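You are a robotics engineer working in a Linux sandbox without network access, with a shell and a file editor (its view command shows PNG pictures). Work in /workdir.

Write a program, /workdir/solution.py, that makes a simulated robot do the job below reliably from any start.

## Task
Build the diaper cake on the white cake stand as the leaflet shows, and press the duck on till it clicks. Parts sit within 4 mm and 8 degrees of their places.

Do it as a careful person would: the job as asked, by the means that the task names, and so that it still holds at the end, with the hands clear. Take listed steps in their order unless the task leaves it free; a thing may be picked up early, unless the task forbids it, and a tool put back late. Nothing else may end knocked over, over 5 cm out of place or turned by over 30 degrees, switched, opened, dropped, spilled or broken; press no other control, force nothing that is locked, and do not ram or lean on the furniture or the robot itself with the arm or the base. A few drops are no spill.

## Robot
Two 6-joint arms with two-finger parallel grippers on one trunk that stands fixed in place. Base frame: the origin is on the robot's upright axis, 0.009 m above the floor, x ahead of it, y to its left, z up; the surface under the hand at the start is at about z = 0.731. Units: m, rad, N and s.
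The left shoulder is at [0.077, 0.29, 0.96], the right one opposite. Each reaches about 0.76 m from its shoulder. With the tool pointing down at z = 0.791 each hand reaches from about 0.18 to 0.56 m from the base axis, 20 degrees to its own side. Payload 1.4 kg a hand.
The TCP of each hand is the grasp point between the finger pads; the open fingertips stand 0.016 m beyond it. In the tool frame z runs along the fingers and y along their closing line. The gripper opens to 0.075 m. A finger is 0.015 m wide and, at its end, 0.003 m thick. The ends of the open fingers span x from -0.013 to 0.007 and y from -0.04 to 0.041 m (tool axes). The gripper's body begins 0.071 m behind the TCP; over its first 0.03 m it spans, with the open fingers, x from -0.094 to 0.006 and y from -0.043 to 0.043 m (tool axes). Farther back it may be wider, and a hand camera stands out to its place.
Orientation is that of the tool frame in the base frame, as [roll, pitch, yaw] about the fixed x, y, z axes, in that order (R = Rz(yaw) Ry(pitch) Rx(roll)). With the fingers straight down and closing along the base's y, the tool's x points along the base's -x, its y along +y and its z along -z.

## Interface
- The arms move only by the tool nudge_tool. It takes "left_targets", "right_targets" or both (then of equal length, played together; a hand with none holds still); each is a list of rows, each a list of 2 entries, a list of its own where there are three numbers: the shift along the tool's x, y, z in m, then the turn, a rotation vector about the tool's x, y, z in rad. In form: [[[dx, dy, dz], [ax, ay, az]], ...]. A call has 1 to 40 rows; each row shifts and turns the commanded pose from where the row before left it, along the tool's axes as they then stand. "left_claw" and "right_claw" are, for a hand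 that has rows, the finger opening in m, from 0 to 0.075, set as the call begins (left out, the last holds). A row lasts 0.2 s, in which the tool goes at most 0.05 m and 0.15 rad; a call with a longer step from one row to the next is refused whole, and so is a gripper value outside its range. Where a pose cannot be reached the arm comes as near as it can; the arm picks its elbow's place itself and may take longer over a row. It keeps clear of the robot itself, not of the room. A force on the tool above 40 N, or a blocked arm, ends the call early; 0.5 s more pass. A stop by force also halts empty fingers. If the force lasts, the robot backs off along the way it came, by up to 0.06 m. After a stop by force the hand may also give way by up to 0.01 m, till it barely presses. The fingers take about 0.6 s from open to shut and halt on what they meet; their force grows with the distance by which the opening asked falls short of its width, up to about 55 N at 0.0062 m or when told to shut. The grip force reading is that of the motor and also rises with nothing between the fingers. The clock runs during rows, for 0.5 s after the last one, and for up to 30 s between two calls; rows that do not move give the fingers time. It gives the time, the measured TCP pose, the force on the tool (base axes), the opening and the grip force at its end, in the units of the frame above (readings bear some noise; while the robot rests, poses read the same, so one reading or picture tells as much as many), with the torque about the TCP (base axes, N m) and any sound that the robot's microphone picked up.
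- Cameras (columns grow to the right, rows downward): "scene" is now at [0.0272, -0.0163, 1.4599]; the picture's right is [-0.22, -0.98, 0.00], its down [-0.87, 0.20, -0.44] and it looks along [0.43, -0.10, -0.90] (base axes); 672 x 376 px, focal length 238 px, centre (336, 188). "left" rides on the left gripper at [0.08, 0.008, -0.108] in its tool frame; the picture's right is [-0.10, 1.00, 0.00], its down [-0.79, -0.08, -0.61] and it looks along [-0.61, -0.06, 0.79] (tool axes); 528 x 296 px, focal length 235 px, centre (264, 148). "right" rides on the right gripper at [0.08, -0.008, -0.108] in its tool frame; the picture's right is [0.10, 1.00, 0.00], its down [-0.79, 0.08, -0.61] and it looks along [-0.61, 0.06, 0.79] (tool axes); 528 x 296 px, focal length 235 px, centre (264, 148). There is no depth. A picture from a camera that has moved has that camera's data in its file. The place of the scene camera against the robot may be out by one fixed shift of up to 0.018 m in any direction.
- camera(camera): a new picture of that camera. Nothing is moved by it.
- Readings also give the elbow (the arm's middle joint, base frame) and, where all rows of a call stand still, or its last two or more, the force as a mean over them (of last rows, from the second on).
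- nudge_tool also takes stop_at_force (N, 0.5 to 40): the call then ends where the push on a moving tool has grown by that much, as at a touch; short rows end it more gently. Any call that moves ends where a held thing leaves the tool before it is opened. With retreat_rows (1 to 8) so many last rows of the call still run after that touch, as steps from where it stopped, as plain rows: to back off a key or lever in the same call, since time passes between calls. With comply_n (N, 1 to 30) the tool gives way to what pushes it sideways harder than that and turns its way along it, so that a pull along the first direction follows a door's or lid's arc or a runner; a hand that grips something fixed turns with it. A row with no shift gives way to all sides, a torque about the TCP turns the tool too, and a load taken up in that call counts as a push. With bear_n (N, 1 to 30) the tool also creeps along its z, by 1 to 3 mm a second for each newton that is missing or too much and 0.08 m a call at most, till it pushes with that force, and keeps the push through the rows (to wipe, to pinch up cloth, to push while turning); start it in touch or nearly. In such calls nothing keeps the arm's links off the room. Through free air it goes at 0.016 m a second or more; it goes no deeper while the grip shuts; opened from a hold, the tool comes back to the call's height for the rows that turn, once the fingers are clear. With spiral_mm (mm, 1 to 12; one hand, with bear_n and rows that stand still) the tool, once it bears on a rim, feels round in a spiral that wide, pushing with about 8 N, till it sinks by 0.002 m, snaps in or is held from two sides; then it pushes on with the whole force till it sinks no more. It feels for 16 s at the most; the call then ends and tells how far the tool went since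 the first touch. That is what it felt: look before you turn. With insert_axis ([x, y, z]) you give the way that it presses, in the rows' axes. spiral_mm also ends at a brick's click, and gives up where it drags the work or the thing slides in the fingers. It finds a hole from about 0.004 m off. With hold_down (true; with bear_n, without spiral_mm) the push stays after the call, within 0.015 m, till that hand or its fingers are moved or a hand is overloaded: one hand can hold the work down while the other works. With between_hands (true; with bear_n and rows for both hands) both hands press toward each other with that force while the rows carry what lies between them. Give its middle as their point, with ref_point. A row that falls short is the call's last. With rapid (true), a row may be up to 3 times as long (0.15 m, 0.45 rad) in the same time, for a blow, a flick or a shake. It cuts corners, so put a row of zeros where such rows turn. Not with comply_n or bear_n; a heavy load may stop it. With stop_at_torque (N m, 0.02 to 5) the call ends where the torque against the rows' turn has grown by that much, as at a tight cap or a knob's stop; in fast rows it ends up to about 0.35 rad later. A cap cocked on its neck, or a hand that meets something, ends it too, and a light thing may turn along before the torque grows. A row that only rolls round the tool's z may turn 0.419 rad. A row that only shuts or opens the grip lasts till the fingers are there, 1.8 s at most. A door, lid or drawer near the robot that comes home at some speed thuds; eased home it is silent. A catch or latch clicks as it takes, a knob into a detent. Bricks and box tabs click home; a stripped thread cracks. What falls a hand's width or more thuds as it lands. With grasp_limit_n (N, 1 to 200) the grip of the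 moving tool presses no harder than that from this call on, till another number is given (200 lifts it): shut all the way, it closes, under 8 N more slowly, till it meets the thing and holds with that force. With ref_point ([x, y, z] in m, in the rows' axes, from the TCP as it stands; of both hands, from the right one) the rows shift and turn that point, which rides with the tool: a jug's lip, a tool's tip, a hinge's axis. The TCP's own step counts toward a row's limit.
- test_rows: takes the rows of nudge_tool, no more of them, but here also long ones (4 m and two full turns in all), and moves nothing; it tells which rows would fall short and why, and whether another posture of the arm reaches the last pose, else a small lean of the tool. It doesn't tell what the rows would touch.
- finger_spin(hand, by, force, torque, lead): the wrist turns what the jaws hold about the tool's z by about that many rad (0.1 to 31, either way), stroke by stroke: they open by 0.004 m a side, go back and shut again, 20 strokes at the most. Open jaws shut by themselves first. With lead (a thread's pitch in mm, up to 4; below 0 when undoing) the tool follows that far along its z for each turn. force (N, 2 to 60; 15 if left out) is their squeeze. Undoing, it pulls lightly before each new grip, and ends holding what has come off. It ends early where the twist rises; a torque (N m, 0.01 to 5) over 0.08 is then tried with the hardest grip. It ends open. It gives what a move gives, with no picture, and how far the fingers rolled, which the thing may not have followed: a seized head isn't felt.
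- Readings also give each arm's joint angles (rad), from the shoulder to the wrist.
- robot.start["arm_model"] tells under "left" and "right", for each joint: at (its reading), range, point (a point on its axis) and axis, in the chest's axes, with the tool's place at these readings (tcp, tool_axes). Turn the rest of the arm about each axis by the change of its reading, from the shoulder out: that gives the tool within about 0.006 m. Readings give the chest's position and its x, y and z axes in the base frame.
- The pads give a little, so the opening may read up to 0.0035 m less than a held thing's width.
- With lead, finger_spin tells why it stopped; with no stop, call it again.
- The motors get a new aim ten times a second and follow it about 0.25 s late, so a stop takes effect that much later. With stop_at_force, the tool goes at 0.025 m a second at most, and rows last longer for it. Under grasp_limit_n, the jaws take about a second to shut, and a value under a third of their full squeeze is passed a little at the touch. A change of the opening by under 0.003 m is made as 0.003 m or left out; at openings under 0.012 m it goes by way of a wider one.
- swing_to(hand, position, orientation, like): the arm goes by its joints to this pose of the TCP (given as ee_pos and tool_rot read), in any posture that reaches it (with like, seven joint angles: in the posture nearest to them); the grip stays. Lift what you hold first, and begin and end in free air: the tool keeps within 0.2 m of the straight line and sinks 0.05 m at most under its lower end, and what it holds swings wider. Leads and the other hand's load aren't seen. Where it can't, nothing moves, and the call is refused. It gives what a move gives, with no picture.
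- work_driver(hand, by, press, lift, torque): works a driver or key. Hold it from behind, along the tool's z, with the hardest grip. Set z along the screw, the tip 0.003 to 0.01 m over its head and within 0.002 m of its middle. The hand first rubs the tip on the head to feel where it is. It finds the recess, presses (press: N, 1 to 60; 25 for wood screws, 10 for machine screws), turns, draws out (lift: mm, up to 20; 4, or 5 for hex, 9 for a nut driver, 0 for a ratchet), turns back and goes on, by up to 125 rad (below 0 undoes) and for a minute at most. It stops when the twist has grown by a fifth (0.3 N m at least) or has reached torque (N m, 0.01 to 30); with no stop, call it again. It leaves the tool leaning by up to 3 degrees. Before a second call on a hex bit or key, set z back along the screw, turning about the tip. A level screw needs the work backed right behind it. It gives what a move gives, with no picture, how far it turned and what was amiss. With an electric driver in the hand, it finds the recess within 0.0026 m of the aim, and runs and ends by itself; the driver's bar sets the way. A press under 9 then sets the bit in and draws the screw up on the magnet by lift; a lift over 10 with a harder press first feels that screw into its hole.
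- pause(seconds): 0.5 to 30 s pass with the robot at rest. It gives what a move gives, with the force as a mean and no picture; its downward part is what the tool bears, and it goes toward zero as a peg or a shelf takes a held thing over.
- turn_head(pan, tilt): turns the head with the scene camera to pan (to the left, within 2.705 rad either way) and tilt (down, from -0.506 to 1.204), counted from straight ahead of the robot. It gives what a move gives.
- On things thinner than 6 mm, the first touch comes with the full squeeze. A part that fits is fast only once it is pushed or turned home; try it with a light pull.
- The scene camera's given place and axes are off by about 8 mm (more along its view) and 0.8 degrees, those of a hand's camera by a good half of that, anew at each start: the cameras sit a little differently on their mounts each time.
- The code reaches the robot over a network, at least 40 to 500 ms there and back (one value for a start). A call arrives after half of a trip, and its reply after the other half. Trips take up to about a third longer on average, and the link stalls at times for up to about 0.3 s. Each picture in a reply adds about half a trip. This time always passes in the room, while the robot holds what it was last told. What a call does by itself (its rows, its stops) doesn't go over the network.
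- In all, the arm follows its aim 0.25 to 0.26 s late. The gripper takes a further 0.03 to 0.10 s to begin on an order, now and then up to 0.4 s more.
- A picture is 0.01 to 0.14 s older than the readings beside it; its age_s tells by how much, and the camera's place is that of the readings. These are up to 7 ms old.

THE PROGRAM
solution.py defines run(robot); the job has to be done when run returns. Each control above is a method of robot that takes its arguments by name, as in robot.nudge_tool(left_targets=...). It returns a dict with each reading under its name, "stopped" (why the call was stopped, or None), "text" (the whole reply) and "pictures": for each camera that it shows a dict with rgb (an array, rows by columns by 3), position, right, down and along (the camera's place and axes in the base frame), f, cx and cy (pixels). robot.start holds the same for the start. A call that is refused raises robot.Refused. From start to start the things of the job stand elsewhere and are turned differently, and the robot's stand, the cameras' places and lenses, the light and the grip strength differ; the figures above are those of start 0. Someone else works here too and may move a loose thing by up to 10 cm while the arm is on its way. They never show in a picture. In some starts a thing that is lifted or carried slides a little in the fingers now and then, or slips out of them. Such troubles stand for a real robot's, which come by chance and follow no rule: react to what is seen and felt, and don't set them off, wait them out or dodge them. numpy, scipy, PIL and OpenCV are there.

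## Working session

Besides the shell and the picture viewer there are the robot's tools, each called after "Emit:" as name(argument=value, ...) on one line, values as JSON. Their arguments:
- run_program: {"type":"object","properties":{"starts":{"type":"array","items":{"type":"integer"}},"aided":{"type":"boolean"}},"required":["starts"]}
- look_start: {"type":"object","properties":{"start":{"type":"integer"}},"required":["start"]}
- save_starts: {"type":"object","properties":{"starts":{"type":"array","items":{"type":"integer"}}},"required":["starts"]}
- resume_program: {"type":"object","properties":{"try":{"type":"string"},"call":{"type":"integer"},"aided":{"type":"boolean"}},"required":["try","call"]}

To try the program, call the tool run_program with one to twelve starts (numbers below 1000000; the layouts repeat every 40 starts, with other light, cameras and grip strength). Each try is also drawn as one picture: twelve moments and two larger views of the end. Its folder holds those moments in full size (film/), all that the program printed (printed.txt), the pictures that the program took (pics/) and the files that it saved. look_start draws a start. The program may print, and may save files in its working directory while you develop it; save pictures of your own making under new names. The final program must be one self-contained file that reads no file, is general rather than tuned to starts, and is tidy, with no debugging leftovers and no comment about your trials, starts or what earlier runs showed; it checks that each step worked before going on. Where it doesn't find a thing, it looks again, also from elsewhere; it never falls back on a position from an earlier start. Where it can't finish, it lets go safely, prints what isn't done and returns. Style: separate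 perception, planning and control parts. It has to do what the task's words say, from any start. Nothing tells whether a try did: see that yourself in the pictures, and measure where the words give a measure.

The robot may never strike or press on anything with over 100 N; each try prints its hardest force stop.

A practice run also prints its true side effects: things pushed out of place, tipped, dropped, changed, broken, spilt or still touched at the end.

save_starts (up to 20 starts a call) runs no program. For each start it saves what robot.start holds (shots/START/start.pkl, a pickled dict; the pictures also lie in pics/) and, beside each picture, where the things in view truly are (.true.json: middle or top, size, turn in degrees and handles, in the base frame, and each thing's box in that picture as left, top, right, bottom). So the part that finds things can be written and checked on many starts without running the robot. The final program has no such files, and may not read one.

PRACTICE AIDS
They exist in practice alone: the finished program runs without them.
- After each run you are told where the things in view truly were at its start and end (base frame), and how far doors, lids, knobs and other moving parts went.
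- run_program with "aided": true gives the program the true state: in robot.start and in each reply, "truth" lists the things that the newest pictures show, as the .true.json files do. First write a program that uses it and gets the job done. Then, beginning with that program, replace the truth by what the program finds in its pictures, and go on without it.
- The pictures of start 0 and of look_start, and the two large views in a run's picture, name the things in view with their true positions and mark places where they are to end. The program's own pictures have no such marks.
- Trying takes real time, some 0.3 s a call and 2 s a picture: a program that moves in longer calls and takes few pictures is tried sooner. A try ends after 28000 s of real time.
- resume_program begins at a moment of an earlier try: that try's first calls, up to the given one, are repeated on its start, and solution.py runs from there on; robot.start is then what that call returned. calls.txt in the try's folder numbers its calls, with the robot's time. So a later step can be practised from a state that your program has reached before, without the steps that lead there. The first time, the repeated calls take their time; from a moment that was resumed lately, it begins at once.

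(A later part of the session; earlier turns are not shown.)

Emit:
run_program(starts=[36,37,38,39,0,2,5,7,24,29,20,33], aided=true)

```text
start 36: the program ran to its end; ended at 1289 s after 682 calls; force stops 0; side effects: none; picture: runs/023_start36/film.png
truly, at the start (base frame, m): cake stand middle [0.475, -0.181, 0.838], turned -102.0 degrees; ribbon band middle [0.587, 0.035, 0.756], turned 76.0 degrees; cake tier middle [0.655, -0.33, 0.755], turned 96.0 degrees; diaper roll middle [0.396, 0.005, 0.775], turned 3.0 degrees; diaper roll middle [0.435, 0.124, 0.775], turned -51.0 degrees; diaper roll middle [0.63, -0.197, 0.775], turned -28.0 degrees; diaper roll middle [0.329, -0.099, 0.775], turned 18.0 degrees; diaper roll middle [0.566, 0.173, 0.775], turned -27.0 degrees; diaper roll middle [0.398, 0.288, 0.775], turned 136.0 degrees; diaper roll middle [0.451, 0.198, 0.775], turned -143.0 degrees; terry roll middle [0.311, -0.178, 0.775], turned -28.0 degrees; terry roll middle [0.392, -0.37, 0.775], turned 117.0 degrees; terry roll middle [0.484, -0.399, 0.775], turned 86.0 degrees; terry roll middle [0.367, -0.536, 0.775], turned -97.0 degrees; duck topper middle [0.233, -0.595, 0.749], turned 82.0 degrees; wide purple spool middle [0.516, 0.489, 0.767], turned -12.0 degrees
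truly, at the end (base frame, m): cake stand middle [0.475, -0.181, 0.838], turned -102.0 degrees; ribbon band middle [0.477, -0.182, 0.772], turned 78.0 degrees; cake tier middle [0.475, -0.181, 0.861], turned 77.0 degrees; diaper roll middle [0.438, -0.213, 0.796], turned -43.0 degrees; diaper roll middle [0.496, -0.135, 0.796], turned -106.0 degrees; diaper roll middle [0.453, -0.137, 0.796], turned 75.0 degrees; diaper roll middle [0.427, -0.17, 0.796], turned 179.0 degrees; terry roll middle [0.449, -0.198, 0.885], turned -36.0 degrees; terry roll middle [0.492, -0.206, 0.885], turned -177.0 degrees; terry roll middle [0.501, -0.165, 0.885], turned 118.0 degrees; terry roll middle [0.457, -0.154, 0.885], turned -88.0 degrees; duck topper middle [0.475, -0.18, 0.965], turned 77.0 degrees
The cake is built and the duck has clicked.

start 37: the program ran to its end; ended at 1503 s after 938 calls; force stops 0; side effects: none; picture: runs/023_start37/film.png
truly, at the start (base frame, m): cake stand middle [0.566, -0.031, 0.836], turned -11.0 degrees; ribbon band middle [0.641, 0.176, 0.754], turned -102.0 degrees; cake tier middle [0.741, -0.279, 0.753], turned 73.0 degrees; diaper roll middle [0.39, 0.097, 0.773], turned -43.0 degrees; diaper roll middle [0.414, 0.318, 0.773], turned -82.0 degrees; diaper roll middle [0.42, 0.391, 0.773], turned -29.0 degrees; diaper roll middle [0.687, 0.323, 0.773], turned -32.0 degrees; diaper roll middle [0.478, 0.205, 0.773], turned -9.0 degrees; diaper roll middle [0.393, 0.228, 0.773], turned -92.0 degrees; diaper roll middle [0.53, 0.333, 0.773], turned 95.0 degrees; terry roll middle [0.458, -0.381, 0.773], turned -87.0 degrees; terry roll middle [0.603, -0.369, 0.773], turned 50.0 degrees; terry roll middle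 [0.46, -0.173, 0.773], turned -120.0 degrees; terry roll middle [0.333, -0.402, 0.773], turned -84.0 degrees; duck topper middle [0.347, -0.251, 0.748], turned -31.0 degrees
truly, at the end (base frame, m): cake stand middle [0.567, -0.031, 0.836], turned -11.0 degrees; ribbon band middle [0.568, -0.029, 0.77], turned 134.0 degrees; cake tier middle [0.567, -0.03, 0.859], turned 135.0 degrees; diaper roll middle [0.572, -0.081, 0.794], turned -34.0 degrees; diaper roll middle [0.54, 0.009, 0.794], turned -102.0 degrees; diaper roll middle [0.584, 0.016, 0.794], turned -66.0 degrees; diaper roll middle [0.53, -0.067, 0.794], turned -21.0 degrees; diaper roll middle [0.518, -0.026, 0.794], turned 13.0 degrees; terry roll middle [0.536, -0.029, 0.883], turned -94.0 degrees; terry roll middle [0.598, -0.031, 0.883], turned 76.0 degrees; terry roll middle [0.566, -0.063, 0.883], turned -77.0 degrees; terry roll middle [0.569, 0.0, 0.883], turned 69.0 degrees; duck topper middle [0.566, -0.031, 0.963], turned 136.0 degrees
The cake is built and the duck has clicked.

start 38: the program ran to its end; ended at 1231 s after 736 calls; force stops 0; side effects: none; picture: runs/023_start38/film.png
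truly, at the start (base frame, m): cake stand middle [0.45, 0.005, 0.849], turned -89.0 degrees; ribbon band middle [0.523, 0.244, 0.767], turned -177.0 degrees; cake tier middle [0.602, -0.23, 0.766], turned 119.0 degrees; diaper roll middle [0.382, 0.253, 0.786], turned 117.0 degrees; diaper roll middle [0.308, 0.184, 0.786], turned 6.0 degrees; diaper roll middle [0.397, 0.163, 0.786], turned 72.0 degrees; diaper roll middle [0.281, -0.005, 0.786], turned 174.0 degrees; diaper roll middle [0.296, 0.08, 0.786], turned -18.0 degrees; diaper roll middle [0.303, 0.393, 0.786], turned 159.0 degrees; diaper roll middle [0.465, 0.402, 0.786], turned 53.0 degrees; terry roll middle [0.498, -0.431, 0.786], turned 59.0 degrees; terry roll middle [0.357, -0.327, 0.786], turned 39.0 degrees; terry roll middle [0.285, -0.078, 0.786], turned -95.0 degrees; terry roll middle [0.276, -0.211, 0.786], turned -97.0 degrees; duck topper middle [0.386, -0.201, 0.761], turned -180.0 degrees
truly, at the end (base frame, m): cake stand middle [0.45, 0.004, 0.849], turned -89.0 degrees; ribbon band middle [0.451, 0.006, 0.783], turned 128.0 degrees; cake tier middle [0.45, 0.005, 0.872], turned 128.0 degrees; diaper roll middle [0.4, 0.015, 0.807], turned 26.0 degrees; diaper roll middle [0.449, -0.047, 0.807], turned 59.0 degrees; diaper roll middle [0.428, 0.048, 0.807], turned -162.0 degrees; diaper roll middle [0.411, -0.028, 0.807], turned 19.0 degrees; terry roll middle [0.418, 0.007, 0.896], turned 96.0 degrees; terry roll middle [0.446, -0.026, 0.896], turned 119.0 degrees; terry roll middle [0.453, 0.035, 0.896], turned -103.0 degrees; terry roll middle [0.481, 0.0, 0.896], turned -42.0 degrees; duck topper middle [0.449, 0.005, 0.976], turned 130.0 degrees; wide purple spool middle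 [0.382, 0.66, 0.778], turned -1.0 degrees; wide pink spool middle [0.383, 0.728, 0.778], turned -1.0 degrees; spool rest middle [0.384, 0.761, 0.751], turned -91.0 degrees; wide teal spool middle [0.385, 0.795, 0.778], turned -1.0 degrees
The cake is built and the duck has clicked.

start 39: the program ran to its end; ended at 1228 s after 708 calls; force stops 0; side effects: none; picture: runs/023_start39/film.png
truly, at the start (base frame, m): cake stand middle [0.535, -0.016, 0.844], turned -109.0 degrees; ribbon band middle [0.642, 0.206, 0.762], turned -77.0 degrees; cake tier middle [0.61, -0.295, 0.761], turned 170.0 degrees; diaper roll middle [0.313, -0.197, 0.782], turned 101.0 degrees; diaper roll middle [0.363, 0.099, 0.782], turned 148.0 degrees; diaper roll middle [0.314, -0.066, 0.782], turned 15.0 degrees; diaper roll middle [0.433, 0.2, 0.782], turned 92.0 degrees; diaper roll middle [0.519, 0.428, 0.782], turned -34.0 degrees; diaper roll middle [0.48, 0.32, 0.782], turned -111.0 degrees; diaper roll middle [0.352, 0.252, 0.782], turned -70.0 degrees; terry roll middle [0.372, -0.252, 0.782], turned -114.0 degrees; terry roll middle [0.338, 0.026, 0.782], turned -60.0 degrees; terry roll middle [0.436, -0.162, 0.782], turned -90.0 degrees; terry roll middle [0.276, -0.337, 0.782], turned 153.0 degrees; duck topper middle [0.477, -0.26, 0.756], turned -5.0 degrees
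truly, at the end (base frame, m): cake stand middle [0.535, -0.016, 0.844], turned -109.0 degrees; ribbon band middle [0.536, -0.014, 0.778], turned 137.0 degrees; cake tier middle [0.535, -0.015, 0.867], turned 141.0 degrees; diaper roll middle [0.543, -0.065, 0.803], turned 154.0 degrees; diaper roll middle [0.501, -0.054, 0.803], turned -21.0 degrees; diaper roll middle [0.484, -0.013, 0.803], turned 4.0 degrees; diaper roll middle [0.549, 0.03, 0.803], turned -115.0 degrees; diaper roll middle [0.507, 0.025, 0.803], turned -128.0 degrees; terry roll middle [0.532, 0.014, 0.892], turned -115.0 degrees; terry roll middle [0.567, -0.015, 0.892], turned -99.0 degrees; terry roll middle [0.537, -0.046, 0.892], turned -54.0 degrees; terry roll middle [0.505, -0.018, 0.892], turned -130.0 degrees; duck topper middle [0.534, -0.016, 0.971], turned 142.0 degrees
The cake is built and the duck has clicked.

start 0: the program ran to its end; ended at 1220 s after 679 calls; force stops 0; side effects: none; picture: runs/023_start0/film.png
truly, at the start (base frame, m): cake stand middle [0.416, -0.068, 0.836], turned -81.0 degrees; ribbon band middle [0.392, 0.151, 0.754], turned -72.0 degrees; cake tier middle [0.602, -0.319, 0.753], turned -108.0 degrees; diaper roll middle [0.563, 0.052, 0.773], turned 46.0 degrees; diaper roll middle [0.219, -0.057, 0.773], turned 58.0 degrees; diaper roll middle [0.251, 0.181, 0.773], turned 180.0 degrees; diaper roll middle [0.223, 0.286, 0.773], turned 176.0 degrees; diaper roll middle [0.22, 0.025, 0.773], turned -163.0 degrees; diaper roll middle [0.466, 0.333, 0.773], turned -98.0 degrees; diaper roll middle [0.332, 0.39, 0.773], turned -73.0 degrees; terry roll middle [0.379, -0.459, 0.773], turned -146.0 degrees; terry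 roll middle [0.424, -0.327, 0.773], turned 55.0 degrees; terry roll middle [0.388, -0.564, 0.773], turned -34.0 degrees; terry roll middle [0.287, -0.418, 0.773], turned 24.0 degrees; duck topper middle [0.296, -0.32, 0.747], turned -27.0 degrees; diaper cake leaflet middle [0.726, 0.135, 0.863], turned -82.0 degrees
truly, at the end (base frame, m): cake stand middle [0.416, -0.068, 0.836], turned -81.0 degrees; ribbon band middle [0.416, -0.065, 0.77], turned 162.0 degrees; cake tier middle [0.416, -0.067, 0.859], turned 163.0 degrees; diaper roll middle [0.372, -0.041, 0.794], turned -3.0 degrees; diaper roll middle [0.401, -0.114, 0.794], turned -41.0 degrees; diaper roll middle [0.368, -0.084, 0.794], turned 110.0 degrees; diaper roll middle [0.409, -0.02, 0.794], turned -41.0 degrees; terry roll middle [0.401, -0.041, 0.883], turned -150.0 degrees; terry roll middle [0.431, -0.096, 0.883], turned 150.0 degrees; terry roll middle [0.443, -0.053, 0.883], turned 39.0 degrees; terry roll middle [0.39, -0.082, 0.883], turned 108.0 degrees; duck topper middle [0.415, -0.068, 0.963], turned 162.0 degrees; wide purple spool middle [0.241, 0.563, 0.765], turned 6.0 degrees; wide pink spool middle [0.234, 0.63, 0.765], turned 6.0 degrees; wide teal spool middle [0.227, 0.697, 0.765], turned 6.0 degrees; narrow yellow spool middle [0.366, 0.569, 0.765], turned 6.0 degrees
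The cake is built and the duck has clicked.

start 2: the program ran to its end; ended at 830 s after 424 calls; force stops 0; side effects: ribbon purple was pushed out of place; picture: runs/023_start2/film.png
truly, at the start (base frame, m): cake stand middle [0.536, -0.124, 0.838], turned -98.0 degrees; ribbon band middle [0.672, 0.167, 0.756], turned -37.0 degrees; cake tier middle [0.5, -0.376, 0.755], turned -120.0 degrees; diaper roll middle [0.519, 0.045, 0.776], turned 26.0 degrees; diaper roll middle [0.397, 0.013, 0.776], turned 48.0 degrees; diaper roll middle [0.314, -0.105, 0.776], turned -141.0 degrees; diaper roll middle [0.41, 0.13, 0.776], turned -107.0 degrees; diaper roll middle [0.535, 0.238, 0.776], turned -149.0 degrees; diaper roll middle [0.706, 0.004, 0.776], turned -58.0 degrees; diaper roll middle [0.478, 0.307, 0.776], turned -95.0 degrees; terry roll middle [0.513, -0.566, 0.776], turned -12.0 degrees; terry roll middle [0.318, -0.285, 0.776], turned 165.0 degrees; terry roll middle [0.375, -0.149, 0.776], turned 176.0 degrees; terry roll middle [0.247, -0.497, 0.776], turned -2.0 degrees; duck topper middle [0.351, -0.395, 0.75], turned 90.0 degrees; wide purple spool middle [0.56, 0.522, 0.768], turned -13.0 degrees
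truly, at the end (base frame, m): cake stand middle [0.536, -0.124, 0.838], turned -98.0 degrees; ribbon band middle [0.538, -0.122, 0.772], turned 139.0 degrees; cake tier middle [0.5, -0.376, 0.755], turned -120.0 degrees; diaper roll middle [0.584, -0.104, 0.797], turned -24.0 degrees; diaper roll middle [0.544, -0.175, 0.797], turned 84.0 degrees; diaper roll middle [0.502, -0.16, 0.797], turned 169.0 degrees; diaper roll middle [0.579, -0.147, 0.797], turned -98.0 degrees; diaper roll middle [0.549, -0.077, 0.797], turned -162.0 degrees; diaper roll middle [0.706, 0.004, 0.776], turned -58.0 degrees; diaper roll middle [0.508, -0.085, 0.797], turned -107.0 degrees; terry roll middle [0.513, -0.566, 0.776], turned -12.0 degrees; terry roll middle [0.318, -0.285, 0.776], turned 165.0 degrees; terry roll middle [0.375, -0.149, 0.776], turned 176.0 degrees; terry roll middle [0.247, -0.497, 0.776], turned -2.0 degrees; duck topper middle [0.351, -0.395, 0.75], turned 90.0 degrees
Setback: the diaper roll is not between the fingers
Setback: the diaper roll is no longer where it was
Setback: the diaper roll is no longer where it was
Setback: the diaper roll is no longer where it was
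Setback: the diaper roll is no longer where it was
Setback: the diaper roll is no longer where it was
Setback: the diaper roll is no longer where it was
Not done: diaper roll: 1 of 7 not in place; cake tier: 1 of 1 not in place; terry roll: 4 of 4 not in place; duck topper: 1 of 1 not in place; the duck has not clicked

start 5: the program ran to its end; ended at 1062 s after 663 calls; force stops 0; side effects: none; picture: runs/023_start5/film.png
truly, at the start (base frame, m): cake stand middle [0.507, 0.084, 0.845], turned -84.0 degrees; ribbon band middle [0.577, 0.336, 0.763], turned 5.0 degrees; cake tier middle [0.659, -0.145, 0.762], turned 159.0 degrees; diaper roll middle [0.438, 0.248, 0.782], turned -80.0 degrees; diaper roll middle [0.358, 0.043, 0.782], turned 176.0 degrees; diaper roll middle [0.532, 0.466, 0.782], turned -163.0 degrees; diaper roll middle [0.325, 0.188, 0.782], turned -169.0 degrees; diaper roll middle [0.354, 0.321, 0.782], turned 81.0 degrees; diaper roll middle [0.316, 0.456, 0.782], turned -109.0 degrees; diaper roll middle [0.39, 0.508, 0.782], turned -26.0 degrees; terry roll middle [0.668, 0.046, 0.782], turned 24.0 degrees; terry roll middle [0.389, -0.162, 0.782], turned 39.0 degrees; terry roll middle [0.514, -0.291, 0.782], turned 51.0 degrees; terry roll middle [0.35, 0.118, 0.782], turned -25.0 degrees; duck topper middle [0.5, -0.15, 0.756], turned -62.0 degrees
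truly, at the end (base frame, m): cake stand middle [0.507, 0.084, 0.845], turned -84.0 degrees; ribbon band middle [0.509, 0.083, 0.779], turned 70.0 degrees; cake tier middle [0.508, 0.084, 0.868], turned 73.0 degrees; diaper roll middle [0.465, 0.057, 0.803], turned 167.0 degrees; diaper roll middle [0.5, 0.034, 0.803], turned 147.0 degrees; diaper roll middle [0.491, 0.131, 0.803], turned 17.0 degrees; diaper roll middle [0.461, 0.1, 0.803], turned -125.0 degrees; terry roll middle [0.478, 0.072, 0.892], turned 14.0 degrees; terry roll middle [0.534, 0.097, 0.892], turned 110.0 degrees; terry roll middle [0.521, 0.055, 0.892], turned 118.0 degrees; terry roll middle [0.493, 0.112, 0.892], turned -28.0 degrees; duck topper middle [0.507, 0.084, 0.972], turned 68.0 degrees; wide purple spool middle [0.338, 0.733, 0.774], turned 6.0 degrees; wide pink spool middle [0.331, 0.8, 0.774], turned 6.0 degrees
The cake is built and the duck has clicked.

start 7: the program ran to its end; ended at 1050 s after 615 calls; force stops 0; side effects: none; picture: runs/023_start7/film.png
truly, at the start (base frame, m): cake stand middle [0.512, 0.056, 0.853], turned -177.0 degrees; ribbon band middle [0.529, 0.272, 0.771], turned -97.0 degrees; cake tier middle [0.707, -0.161, 0.77], turned 145.0 degrees; diaper roll middle [0.375, 0.259, 0.791], turned 33.0 degrees; diaper roll middle [0.294, 0.161, 0.791], turned -87.0 degrees; diaper roll middle [0.354, 0.084, 0.791], turned 74.0 degrees; diaper roll middle [0.371, -0.05, 0.791], turned 31.0 degrees; diaper roll middle [0.278, 0.227, 0.791], turned -176.0 degrees; diaper roll middle [0.423, 0.402, 0.791], turned -9.0 degrees; diaper roll middle [0.3, 0.344, 0.791], turned -102.0 degrees; terry roll middle [0.349, -0.232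, 0.791], turned 47.0 degrees; terry roll middle [0.517, -0.346, 0.791], turned 21.0 degrees; terry roll middle [0.359, -0.135, 0.791], turned -16.0 degrees; terry roll middle [0.35, -0.311, 0.791], turned 172.0 degrees; duck topper middle [0.461, -0.163, 0.765], turned -148.0 degrees; diaper cake leaflet middle [0.74, 0.26, 0.881], turned -87.0 degrees
truly, at the end (base frame, m): cake stand middle [0.512, 0.056, 0.853], turned -177.0 degrees; ribbon band middle [0.513, 0.058, 0.787], turned 144.0 degrees; cake tier middle [0.512, 0.057, 0.876], turned 142.0 degrees; diaper roll middle [0.478, 0.092, 0.812], turned -3.0 degrees; diaper roll middle [0.524, 0.009, 0.812], turned -85.0 degrees; diaper roll middle [0.462, 0.053, 0.812], turned 151.0 degrees; diaper roll middle [0.521, 0.106, 0.812], turned -66.0 degrees; diaper roll middle [0.483, 0.016, 0.812], turned 170.0 degrees; terry roll middle [0.508, 0.085, 0.901], turned 61.0 degrees; terry roll middle [0.517, 0.025, 0.901], turned 65.0 degrees; terry roll middle [0.542, 0.061, 0.901], turned 35.0 degrees; terry roll middle [0.482, 0.049, 0.901], turned -135.0 degrees; duck topper middle [0.511, 0.057, 0.98], turned 143.0 degrees; wide purple spool middle [0.349, 0.683, 0.783], turned 2.0 degrees; wide pink spool middle [0.346, 0.75, 0.783], turned 2.0 degrees; narrow yellow spool middle [0.474, 0.681, 0.783], turned 2.0 degrees
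The cake is built and the duck has clicked.

start 24: the program ran to its end; ended at 1417 s after 828 calls; force stops 0; side effects: none; picture: runs/023_start24/film.png
truly, at the start (base frame, m): cake stand middle [0.553, 0.123, 0.839], turned -83.0 degrees; ribbon band middle [0.582, 0.472, 0.757], turned -95.0 degrees; cake tier middle [0.751, -0.062, 0.756], turned 177.0 degrees; diaper roll middle [0.37, 0.071, 0.776], turned -113.0 degrees; diaper roll middle [0.31, 0.42, 0.776], turned 125.0 degrees; diaper roll middle [0.492, 0.312, 0.776], turned 13.0 degrees; diaper roll middle [0.385, 0.345, 0.776], turned -6.0 degrees; diaper roll middle [0.44, 0.43, 0.776], turned 147.0 degrees; diaper roll middle [0.347, 0.158, 0.776], turned -148.0 degrees; diaper roll middle [0.332, 0.559, 0.776], turned -39.0 degrees; terry roll middle [0.437, -0.25, 0.776], turned -65.0 degrees; terry roll middle [0.647, -0.213, 0.776], turned 79.0 degrees; terry roll middle [0.584, -0.265, 0.776], turned 158.0 degrees; terry roll middle [0.415, -0.056, 0.776], turned 63.0 degrees; duck topper middle [0.544, -0.045, 0.75], turned 52.0 degrees; wide purple spool middle [0.327, 0.754, 0.768], turned 9.0 degrees
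truly, at the end (base frame, m): cake stand middle [0.552, 0.124, 0.839], turned -83.0 degrees; ribbon band middle [0.553, 0.125, 0.773], turned 137.0 degrees; cake tier middle [0.552, 0.124, 0.862], turned 140.0 degrees; diaper roll middle [0.523, 0.163, 0.797], turned -178.0 degrees; diaper roll middle [0.519, 0.086, 0.797], turned 16.0 degrees; diaper roll middle [0.56, 0.075, 0.797], turned 153.0 degrees; diaper roll middle [0.503, 0.125, 0.797], turned -125.0 degrees; terry roll middle [0.551, 0.154, 0.886], turned -66.0 degrees; terry roll middle [0.523, 0.121, 0.886], turned 74.0 degrees; terry roll middle [0.553, 0.092, 0.886], turned -159.0 degrees; terry roll middle [0.583, 0.125, 0.886], turned 108.0 degrees; duck topper middle [0.551, 0.124, 0.966], turned 142.0 degrees; wide purple spool middle [0.327, 0.754, 0.768], turned 9.0 degrees; wide pink spool middle [0.317, 0.821, 0.768], turned 9.0 degrees
The cake is built and the duck has clicked.

start 29: the program ran to its end; ended at 1503 s after 916 calls; force stops 0; side effects: none; picture: runs/023_start29/film.png
truly, at the start (base frame, m): cake stand middle [0.388, -0.167, 0.852], turned -105.0 degrees; ribbon band middle [0.483, 0.054, 0.77], turned -99.0 degrees; cake tier middle [0.539, -0.419, 0.769], turned -135.0 degrees; diaper roll middle [0.245, -0.092, 0.789], turned 65.0 degrees; diaper roll middle [0.304, 0.213, 0.789], turned 95.0 degrees; diaper roll middle [0.53, 0.221, 0.789], turned -81.0 degrees; diaper roll middle [0.245, 0.071, 0.789], turned -143.0 degrees; diaper roll middle [0.4, 0.226, 0.789], turned -96.0 degrees; diaper roll middle [0.318, 0.019, 0.789], turned 27.0 degrees; diaper roll middle [0.379, 0.298, 0.789], turned -22.0 degrees; terry roll middle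 [0.208, -0.304, 0.789], turned 20.0 degrees; terry roll middle [0.217, -0.22, 0.789], turned -134.0 degrees; terry roll middle [0.194, -0.425, 0.789], turned 54.0 degrees; terry roll middle [0.38, -0.353, 0.789], turned 90.0 degrees; duck topper middle [0.368, -0.491, 0.764], turned 100.0 degrees
truly, at the end (base frame, m): cake stand middle [0.387, -0.167, 0.852], turned -105.0 degrees; ribbon band middle [0.388, -0.164, 0.786], turned 151.0 degrees; cake tier middle [0.387, -0.167, 0.875], turned 151.0 degrees; diaper roll middle [0.365, -0.21, 0.81], turned -43.0 degrees; diaper roll middle [0.389, -0.118, 0.81], turned 85.0 degrees; diaper roll middle [0.351, -0.135, 0.81], turned 161.0 degrees; diaper roll middle [0.338, -0.176, 0.81], turned 48.0 degrees; terry roll middle [0.358, -0.175, 0.899], turned -6.0 degrees; terry roll middle [0.416, -0.158, 0.899], turned -132.0 degrees; terry roll middle [0.396, -0.196, 0.899], turned -36.0 degrees; terry roll middle [0.38, -0.137, 0.899], turned 172.0 degrees; duck topper middle [0.386, -0.167, 0.979], turned 151.0 degrees; wide purple spool middle [0.386, 0.485, 0.781], turned -9.0 degrees; wide pink spool middle [0.397, 0.552, 0.781], turned -9.0 degrees; wide teal spool middle [0.407, 0.619, 0.781], turned -9.0 degrees; spool rest middle [0.402, 0.585, 0.754], turned -99.0 degrees
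The cake is built and the duck has clicked.

start 20: the program ran to its end; ended at 1183 s after 607 calls; force stops 0; side effects: none; picture: runs/023_start20/film.png
truly, at the start (base frame, m): cake stand middle [0.512, -0.056, 0.848], turned -102.0 degrees; ribbon band middle [0.596, 0.145, 0.766], turned -103.0 degrees; cake tier middle [0.634, -0.304, 0.765], turned 180.0 degrees; diaper roll middle [0.417, 0.147, 0.786], turned 64.0 degrees; diaper roll middle [0.341, 0.039, 0.786], turned -122.0 degrees; diaper roll middle [0.362, 0.194, 0.786], turned -109.0 degrees; diaper roll middle [0.465, 0.279, 0.786], turned 151.0 degrees; diaper roll middle [0.653, 0.257, 0.786], turned -144.0 degrees; diaper roll middle [0.44, 0.377, 0.786], turned 5.0 degrees; terry roll middle [0.3, -0.329, 0.786], turned -157.0 degrees; terry roll middle [0.351, -0.195, 0.786], turned -4.0 degrees; terry roll middle [0.297, -0.133, 0.786], turned 89.0 degrees; terry roll middle [0.348, -0.489, 0.786], turned -48.0 degrees; duck topper middle [0.472, -0.364, 0.76], turned 91.0 degrees
truly, at the end (base frame, m): cake stand middle [0.512, -0.056, 0.848], turned -102.0 degrees; ribbon band middle [0.513, -0.054, 0.782], turned 137.0 degrees; cake tier middle [0.512, -0.056, 0.871], turned 137.0 degrees; diaper roll middle [0.478, -0.093, 0.807], turned 18.0 degrees; diaper roll middle [0.519, -0.105, 0.807], turned -115.0 degrees; diaper roll middle [0.526, -0.009, 0.807], turned 82.0 degrees; diaper roll middle [0.485, -0.016, 0.807], turned 149.0 degrees; diaper roll middle [0.463, -0.051, 0.807], turned -82.0 degrees; terry roll middle [0.482, -0.059, 0.896], turned -106.0 degrees; terry roll middle [0.513, -0.088, 0.896], turned 77.0 degrees; terry roll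 middle [0.51, -0.025, 0.896], turned 93.0 degrees; terry roll middle [0.542, -0.054, 0.896], turned 11.0 degrees; duck topper middle [0.511, -0.056, 0.975], turned 141.0 degrees
The cake is built and the duck has clicked.

start 33: the program ran to its end; ended at 1297 s after 659 calls; force stops 0; side effects: none; picture: runs/023_start33/film.png
truly, at the start (base frame, m): cake stand middle [0.434, -0.039, 0.837], turned -94.0 degrees; ribbon band middle [0.513, 0.178, 0.755], turned -73.0 degrees; cake tier middle [0.614, -0.202, 0.754], turned 0.0 degrees; diaper roll middle [0.337, 0.405, 0.775], turned -146.0 degrees; diaper roll middle [0.367, 0.114, 0.775], turned -160.0 degrees; diaper roll middle [0.273, -0.175, 0.775], turned -24.0 degrees; diaper roll middle [0.268, -0.007, 0.775], turned -114.0 degrees; diaper roll middle [0.3, 0.208, 0.775], turned -179.0 degrees; diaper roll middle [0.334, 0.302, 0.775], turned 12.0 degrees; diaper roll middle [0.428, 0.344, 0.775], turned 5.0 degrees; terry roll middle [0.249, -0.344, 0.775], turned 172.0 degrees; terry roll middle [0.292, -0.27, 0.775], turned 180.0 degrees; terry roll middle [0.577, -0.379, 0.775], turned 171.0 degrees; terry roll middle [0.447, -0.225, 0.775], turned 37.0 degrees; duck topper middle [0.372, -0.478, 0.749], turned 62.0 degrees
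truly, at the end (base frame, m): cake stand middle [0.434, -0.039, 0.837], turned -94.0 degrees; ribbon band middle [0.436, -0.038, 0.771], turned 134.0 degrees; cake tier middle [0.434, -0.038, 0.86], turned 135.0 degrees; diaper roll middle [0.398, -0.073, 0.796], turned 105.0 degrees; diaper roll middle [0.438, -0.089, 0.796], turned 178.0 degrees; diaper roll middle [0.451, 0.007, 0.796], turned -26.0 degrees; diaper roll middle [0.384, -0.031, 0.796], turned -129.0 degrees; diaper roll middle [0.409, 0.004, 0.796], turned -21.0 degrees; terry roll middle [0.404, -0.04, 0.885], turned -120.0 degrees; terry roll middle [0.434, -0.008, 0.885], turned -173.0 degrees; terry roll middle [0.433, -0.07, 0.885], turned -126.0 degrees; terry roll middle [0.464, -0.041, 0.885], turned 46.0 degrees; duck topper middle [0.433, -0.039, 0.964], turned 136.0 degrees; wide purple spool middle [0.349, 0.588, 0.767], turned -1.0 degrees; wide pink spool middle [0.35, 0.656, 0.767], turned -1.0 degrees; wide teal spool middle [0.35, 0.723, 0.767], turned -1.0 degrees
The cake is built and the duck has clicked.
```

```bash
cd /workdir && python score.py 23 && grep -E "FAILED|PICK|GONE|!!" runs/023_start2/trace.txt | cut -c1-220 | tail -40
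```

```text
0 diapers [0.9 0.7 0.6 2.1 1.3 2.3 1.2] terry [1.  0.9 1.  1.6] (by band's turn max 2.1) tilt 0 band 0.9/0/-0° tier 0.3/0/1° duck 0.4/0/-0° snap
2 diapers [2.3 2.  1.4 1.1 1.1 1.7] terry [] (by band's turn max 2.4) tilt 0 band 0.3/0/1° tier 254.9/-106/102° duck 328.7/-215/-48° NO SNAP
5 diapers [1.1 0.9 0.8 1.2 1.1 0.2 1.2] terry [1.4 1.1 1.3 0.9] (by band's turn max 1.4) tilt 0 band 0.8/0/0° tier 0.3/0/3° duck 0.7/0/-2° snap
7 diapers [1.  2.  1.3 2.  0.4 1.2 0.7] terry [2.  0.5 0.6 1.8] (by band's turn max 2.5) tilt 0 band 0.9/0/-1° tier 0.7/0/-3° duck 0.7/0/-2° snap
20 diapers [1.6 0.4 0.6 0.9 0.7 1.6 1.9] terry [1.8 1.1 0.5 1.1] (by band's turn max 2.2) tilt 0 band 1.1/0/-1° tier 1.0/0/-1° duck 0.6/0/3° snap
24 diapers [2.4 0.6 1.  1.4 0.8 0.6 1.7] terry [1.3 2.2 1.4 0.9] (by band's turn max 2.9) tilt 0 band 1.6/0/-2° tier 1.0/0/2° duck 0.6/0/4° snap
29 diapers [1.7 2.2 0.6 1.8 0.8 1.6 0.3] terry [1.1 0.7 0.7 1.8] (by band's turn max 2.1) tilt 0 band 0.6/0/-0° tier 1.0/0/-0° duck 0.5/0/-0° snap
33 diapers [0.8 1.6 0.2 0.5 0.9 1.2 0.2] terry [2.2 0.9 0.1 1.4] (by band's turn max 1.9) tilt 0 band 1.1/0/1° tier 0.8/0/2° duck 0.7/0/3° snap
36 diapers [1.3 0.8 1.6 1.6 1.  0.5 0.7] terry [0.2 1.1 0.8 1.5] (by band's turn max 1.8) tilt 0 band 1.0/0/0° tier 1.0/0/-1° duck 0.4/0/-1° snap
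37 diapers [0.7 1.2 0.6 2.7 0.3 1.9 1.2] terry [1.6 0.4 1.2 1.6] (by band's turn max 2.8) tilt 0 band 1.2/0/-0° tier 0.8/0/1° duck 0.7/0/2° snap
38 diapers [1.5 1.4 1.8 1.5 1.7 0.8 0.9] terry [1.2 1.  0.4 0.7] (by band's turn max 2.5) tilt 0 band 1.4/0/-1° tier 0.9/0/-1° duck 0.7/0/1° snap
39 diapers [1.3 0.2 0.1 1.3 1.4 1.7 0.7] terry [1.7 1.2 1.  1. ] (by band's turn max 2.2) tilt 0 band 1.1/0/-1° tier 0.7/0/3° duck 0.6/0/4° snap
40 PICK left ribbon band [665. 166.  23.] pitch 42 q [-0.2  1.   1.3  0.2 -0.4 -0.4] t=348 cpu=56
70 PICK left ribbon band [611. 349.  23.] pitch 52 q [-0.1  1.2  0.9  0.4 -0.8 -0.7] t=395 cpu=58
116 PICK left diaper roll [511.  42.  42.] pitch 67 q [-0.6  0.7  2.1 -0.9 -0.4 -0.1] t=467 cpu=62
152 PICK right diaper roll [402. 128.  42.] pitch 67 q [ 0.9  0.7  2.  -0.9  0.   0. ] t=518 cpu=66
191 PICK right diaper roll [389.  11.  42.] pitch 45 q [ 0.9  0.5  2.1 -0.2  0.3  0.4] t=580 cpu=70
232 PICK right diaper roll [ 305. -107.   42.] pitch 45 q [ 0.5  0.1  2.7 -0.4 -0.3 -0.3] t=639 cpu=73
267 PICK left diaper roll [527. 236.  42.] pitch 57 q [-0.   0.6  2.2 -0.6  0.4  0.4] t=691 cpu=76
305 PICK left diaper roll [471. 304.  42.] pitch 45 q [ 0.   0.4  2.4 -0.4  0.   0.1] t=743 cpu=78
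356 PICK left diaper roll [540. 458.  42.] pitch 57 q [ 0.3  0.6  2.1 -0.6 -0.1  0. ] t=825 cpu=84
368 FAILED the diaper roll is not between the fingers
370   GONE [('diaper roll', [0.56, 0.46, 0.04], [1.0, 338.71, 0.34, 0.66])]
374 PICK left diaper roll [542. 458.  42.] pitch 57 q [ 0.4  0.6  2.  -0.4  0.4  0.4] t=850 cpu=87
377   GONE [('diaper roll', [0.53, 0.43, 0.04], [0.29, 14289.67, 0.0, 1.0])]
377 FAILED the diaper roll is no longer where it was
383 PICK left diaper roll [541. 458.  42.] pitch 57 q [ 0.4  0.6  2.  -0.4  0.4  0.4] t=866 cpu=91
386   GONE [('diaper roll', [0.53, 0.43, 0.04], [0.31, 13664.47, 0.0, 1.0])]
386 FAILED the diaper roll is no longer where it was
392 PICK left diaper roll [540. 458.  42.] pitch 57 q [ 0.4  0.6  2.  -0.4  0.4  0.4] t=883 cpu=94
395   GONE [('diaper roll', [0.53, 0.43, 0.04], [0.31, 13867.8, 0.0, 1.0])]
395 FAILED the diaper roll is no longer where it was
401 PICK left diaper roll [539. 457.  42.] pitch 57 q [ 0.4  0.6  2.  -0.4  0.5  0.4] t=899 cpu=97
404   GONE [('diaper roll', [0.54, 0.43, 0.04], [0.31, 13269.63, 0.0, 1.0])]
404 FAILED the diaper roll is no longer where it was
410 PICK right diaper roll [ 494. -163.   63.] pitch 45 q [ 0.3  0.4  2.1 -0.2  0.1  0.2] t=915 cpu=100
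413   GONE [('diaper roll', [0.54, 0.46, 0.04], [1.0, 345.91, 0.46, 0.51])]
413 FAILED the diaper roll is no longer where it was
419 PICK right diaper roll [ 494. -163.   63.] pitch 45 q [ 0.3  0.4  2.1 -0.2  0.1  0.2] t=933 cpu=103
422   GONE [('diaper roll', [0.54, 0.46, 0.04], [1.0, 345.6, 0.47, 0.5])]
422 FAILED the diaper roll is no longer where it was
```

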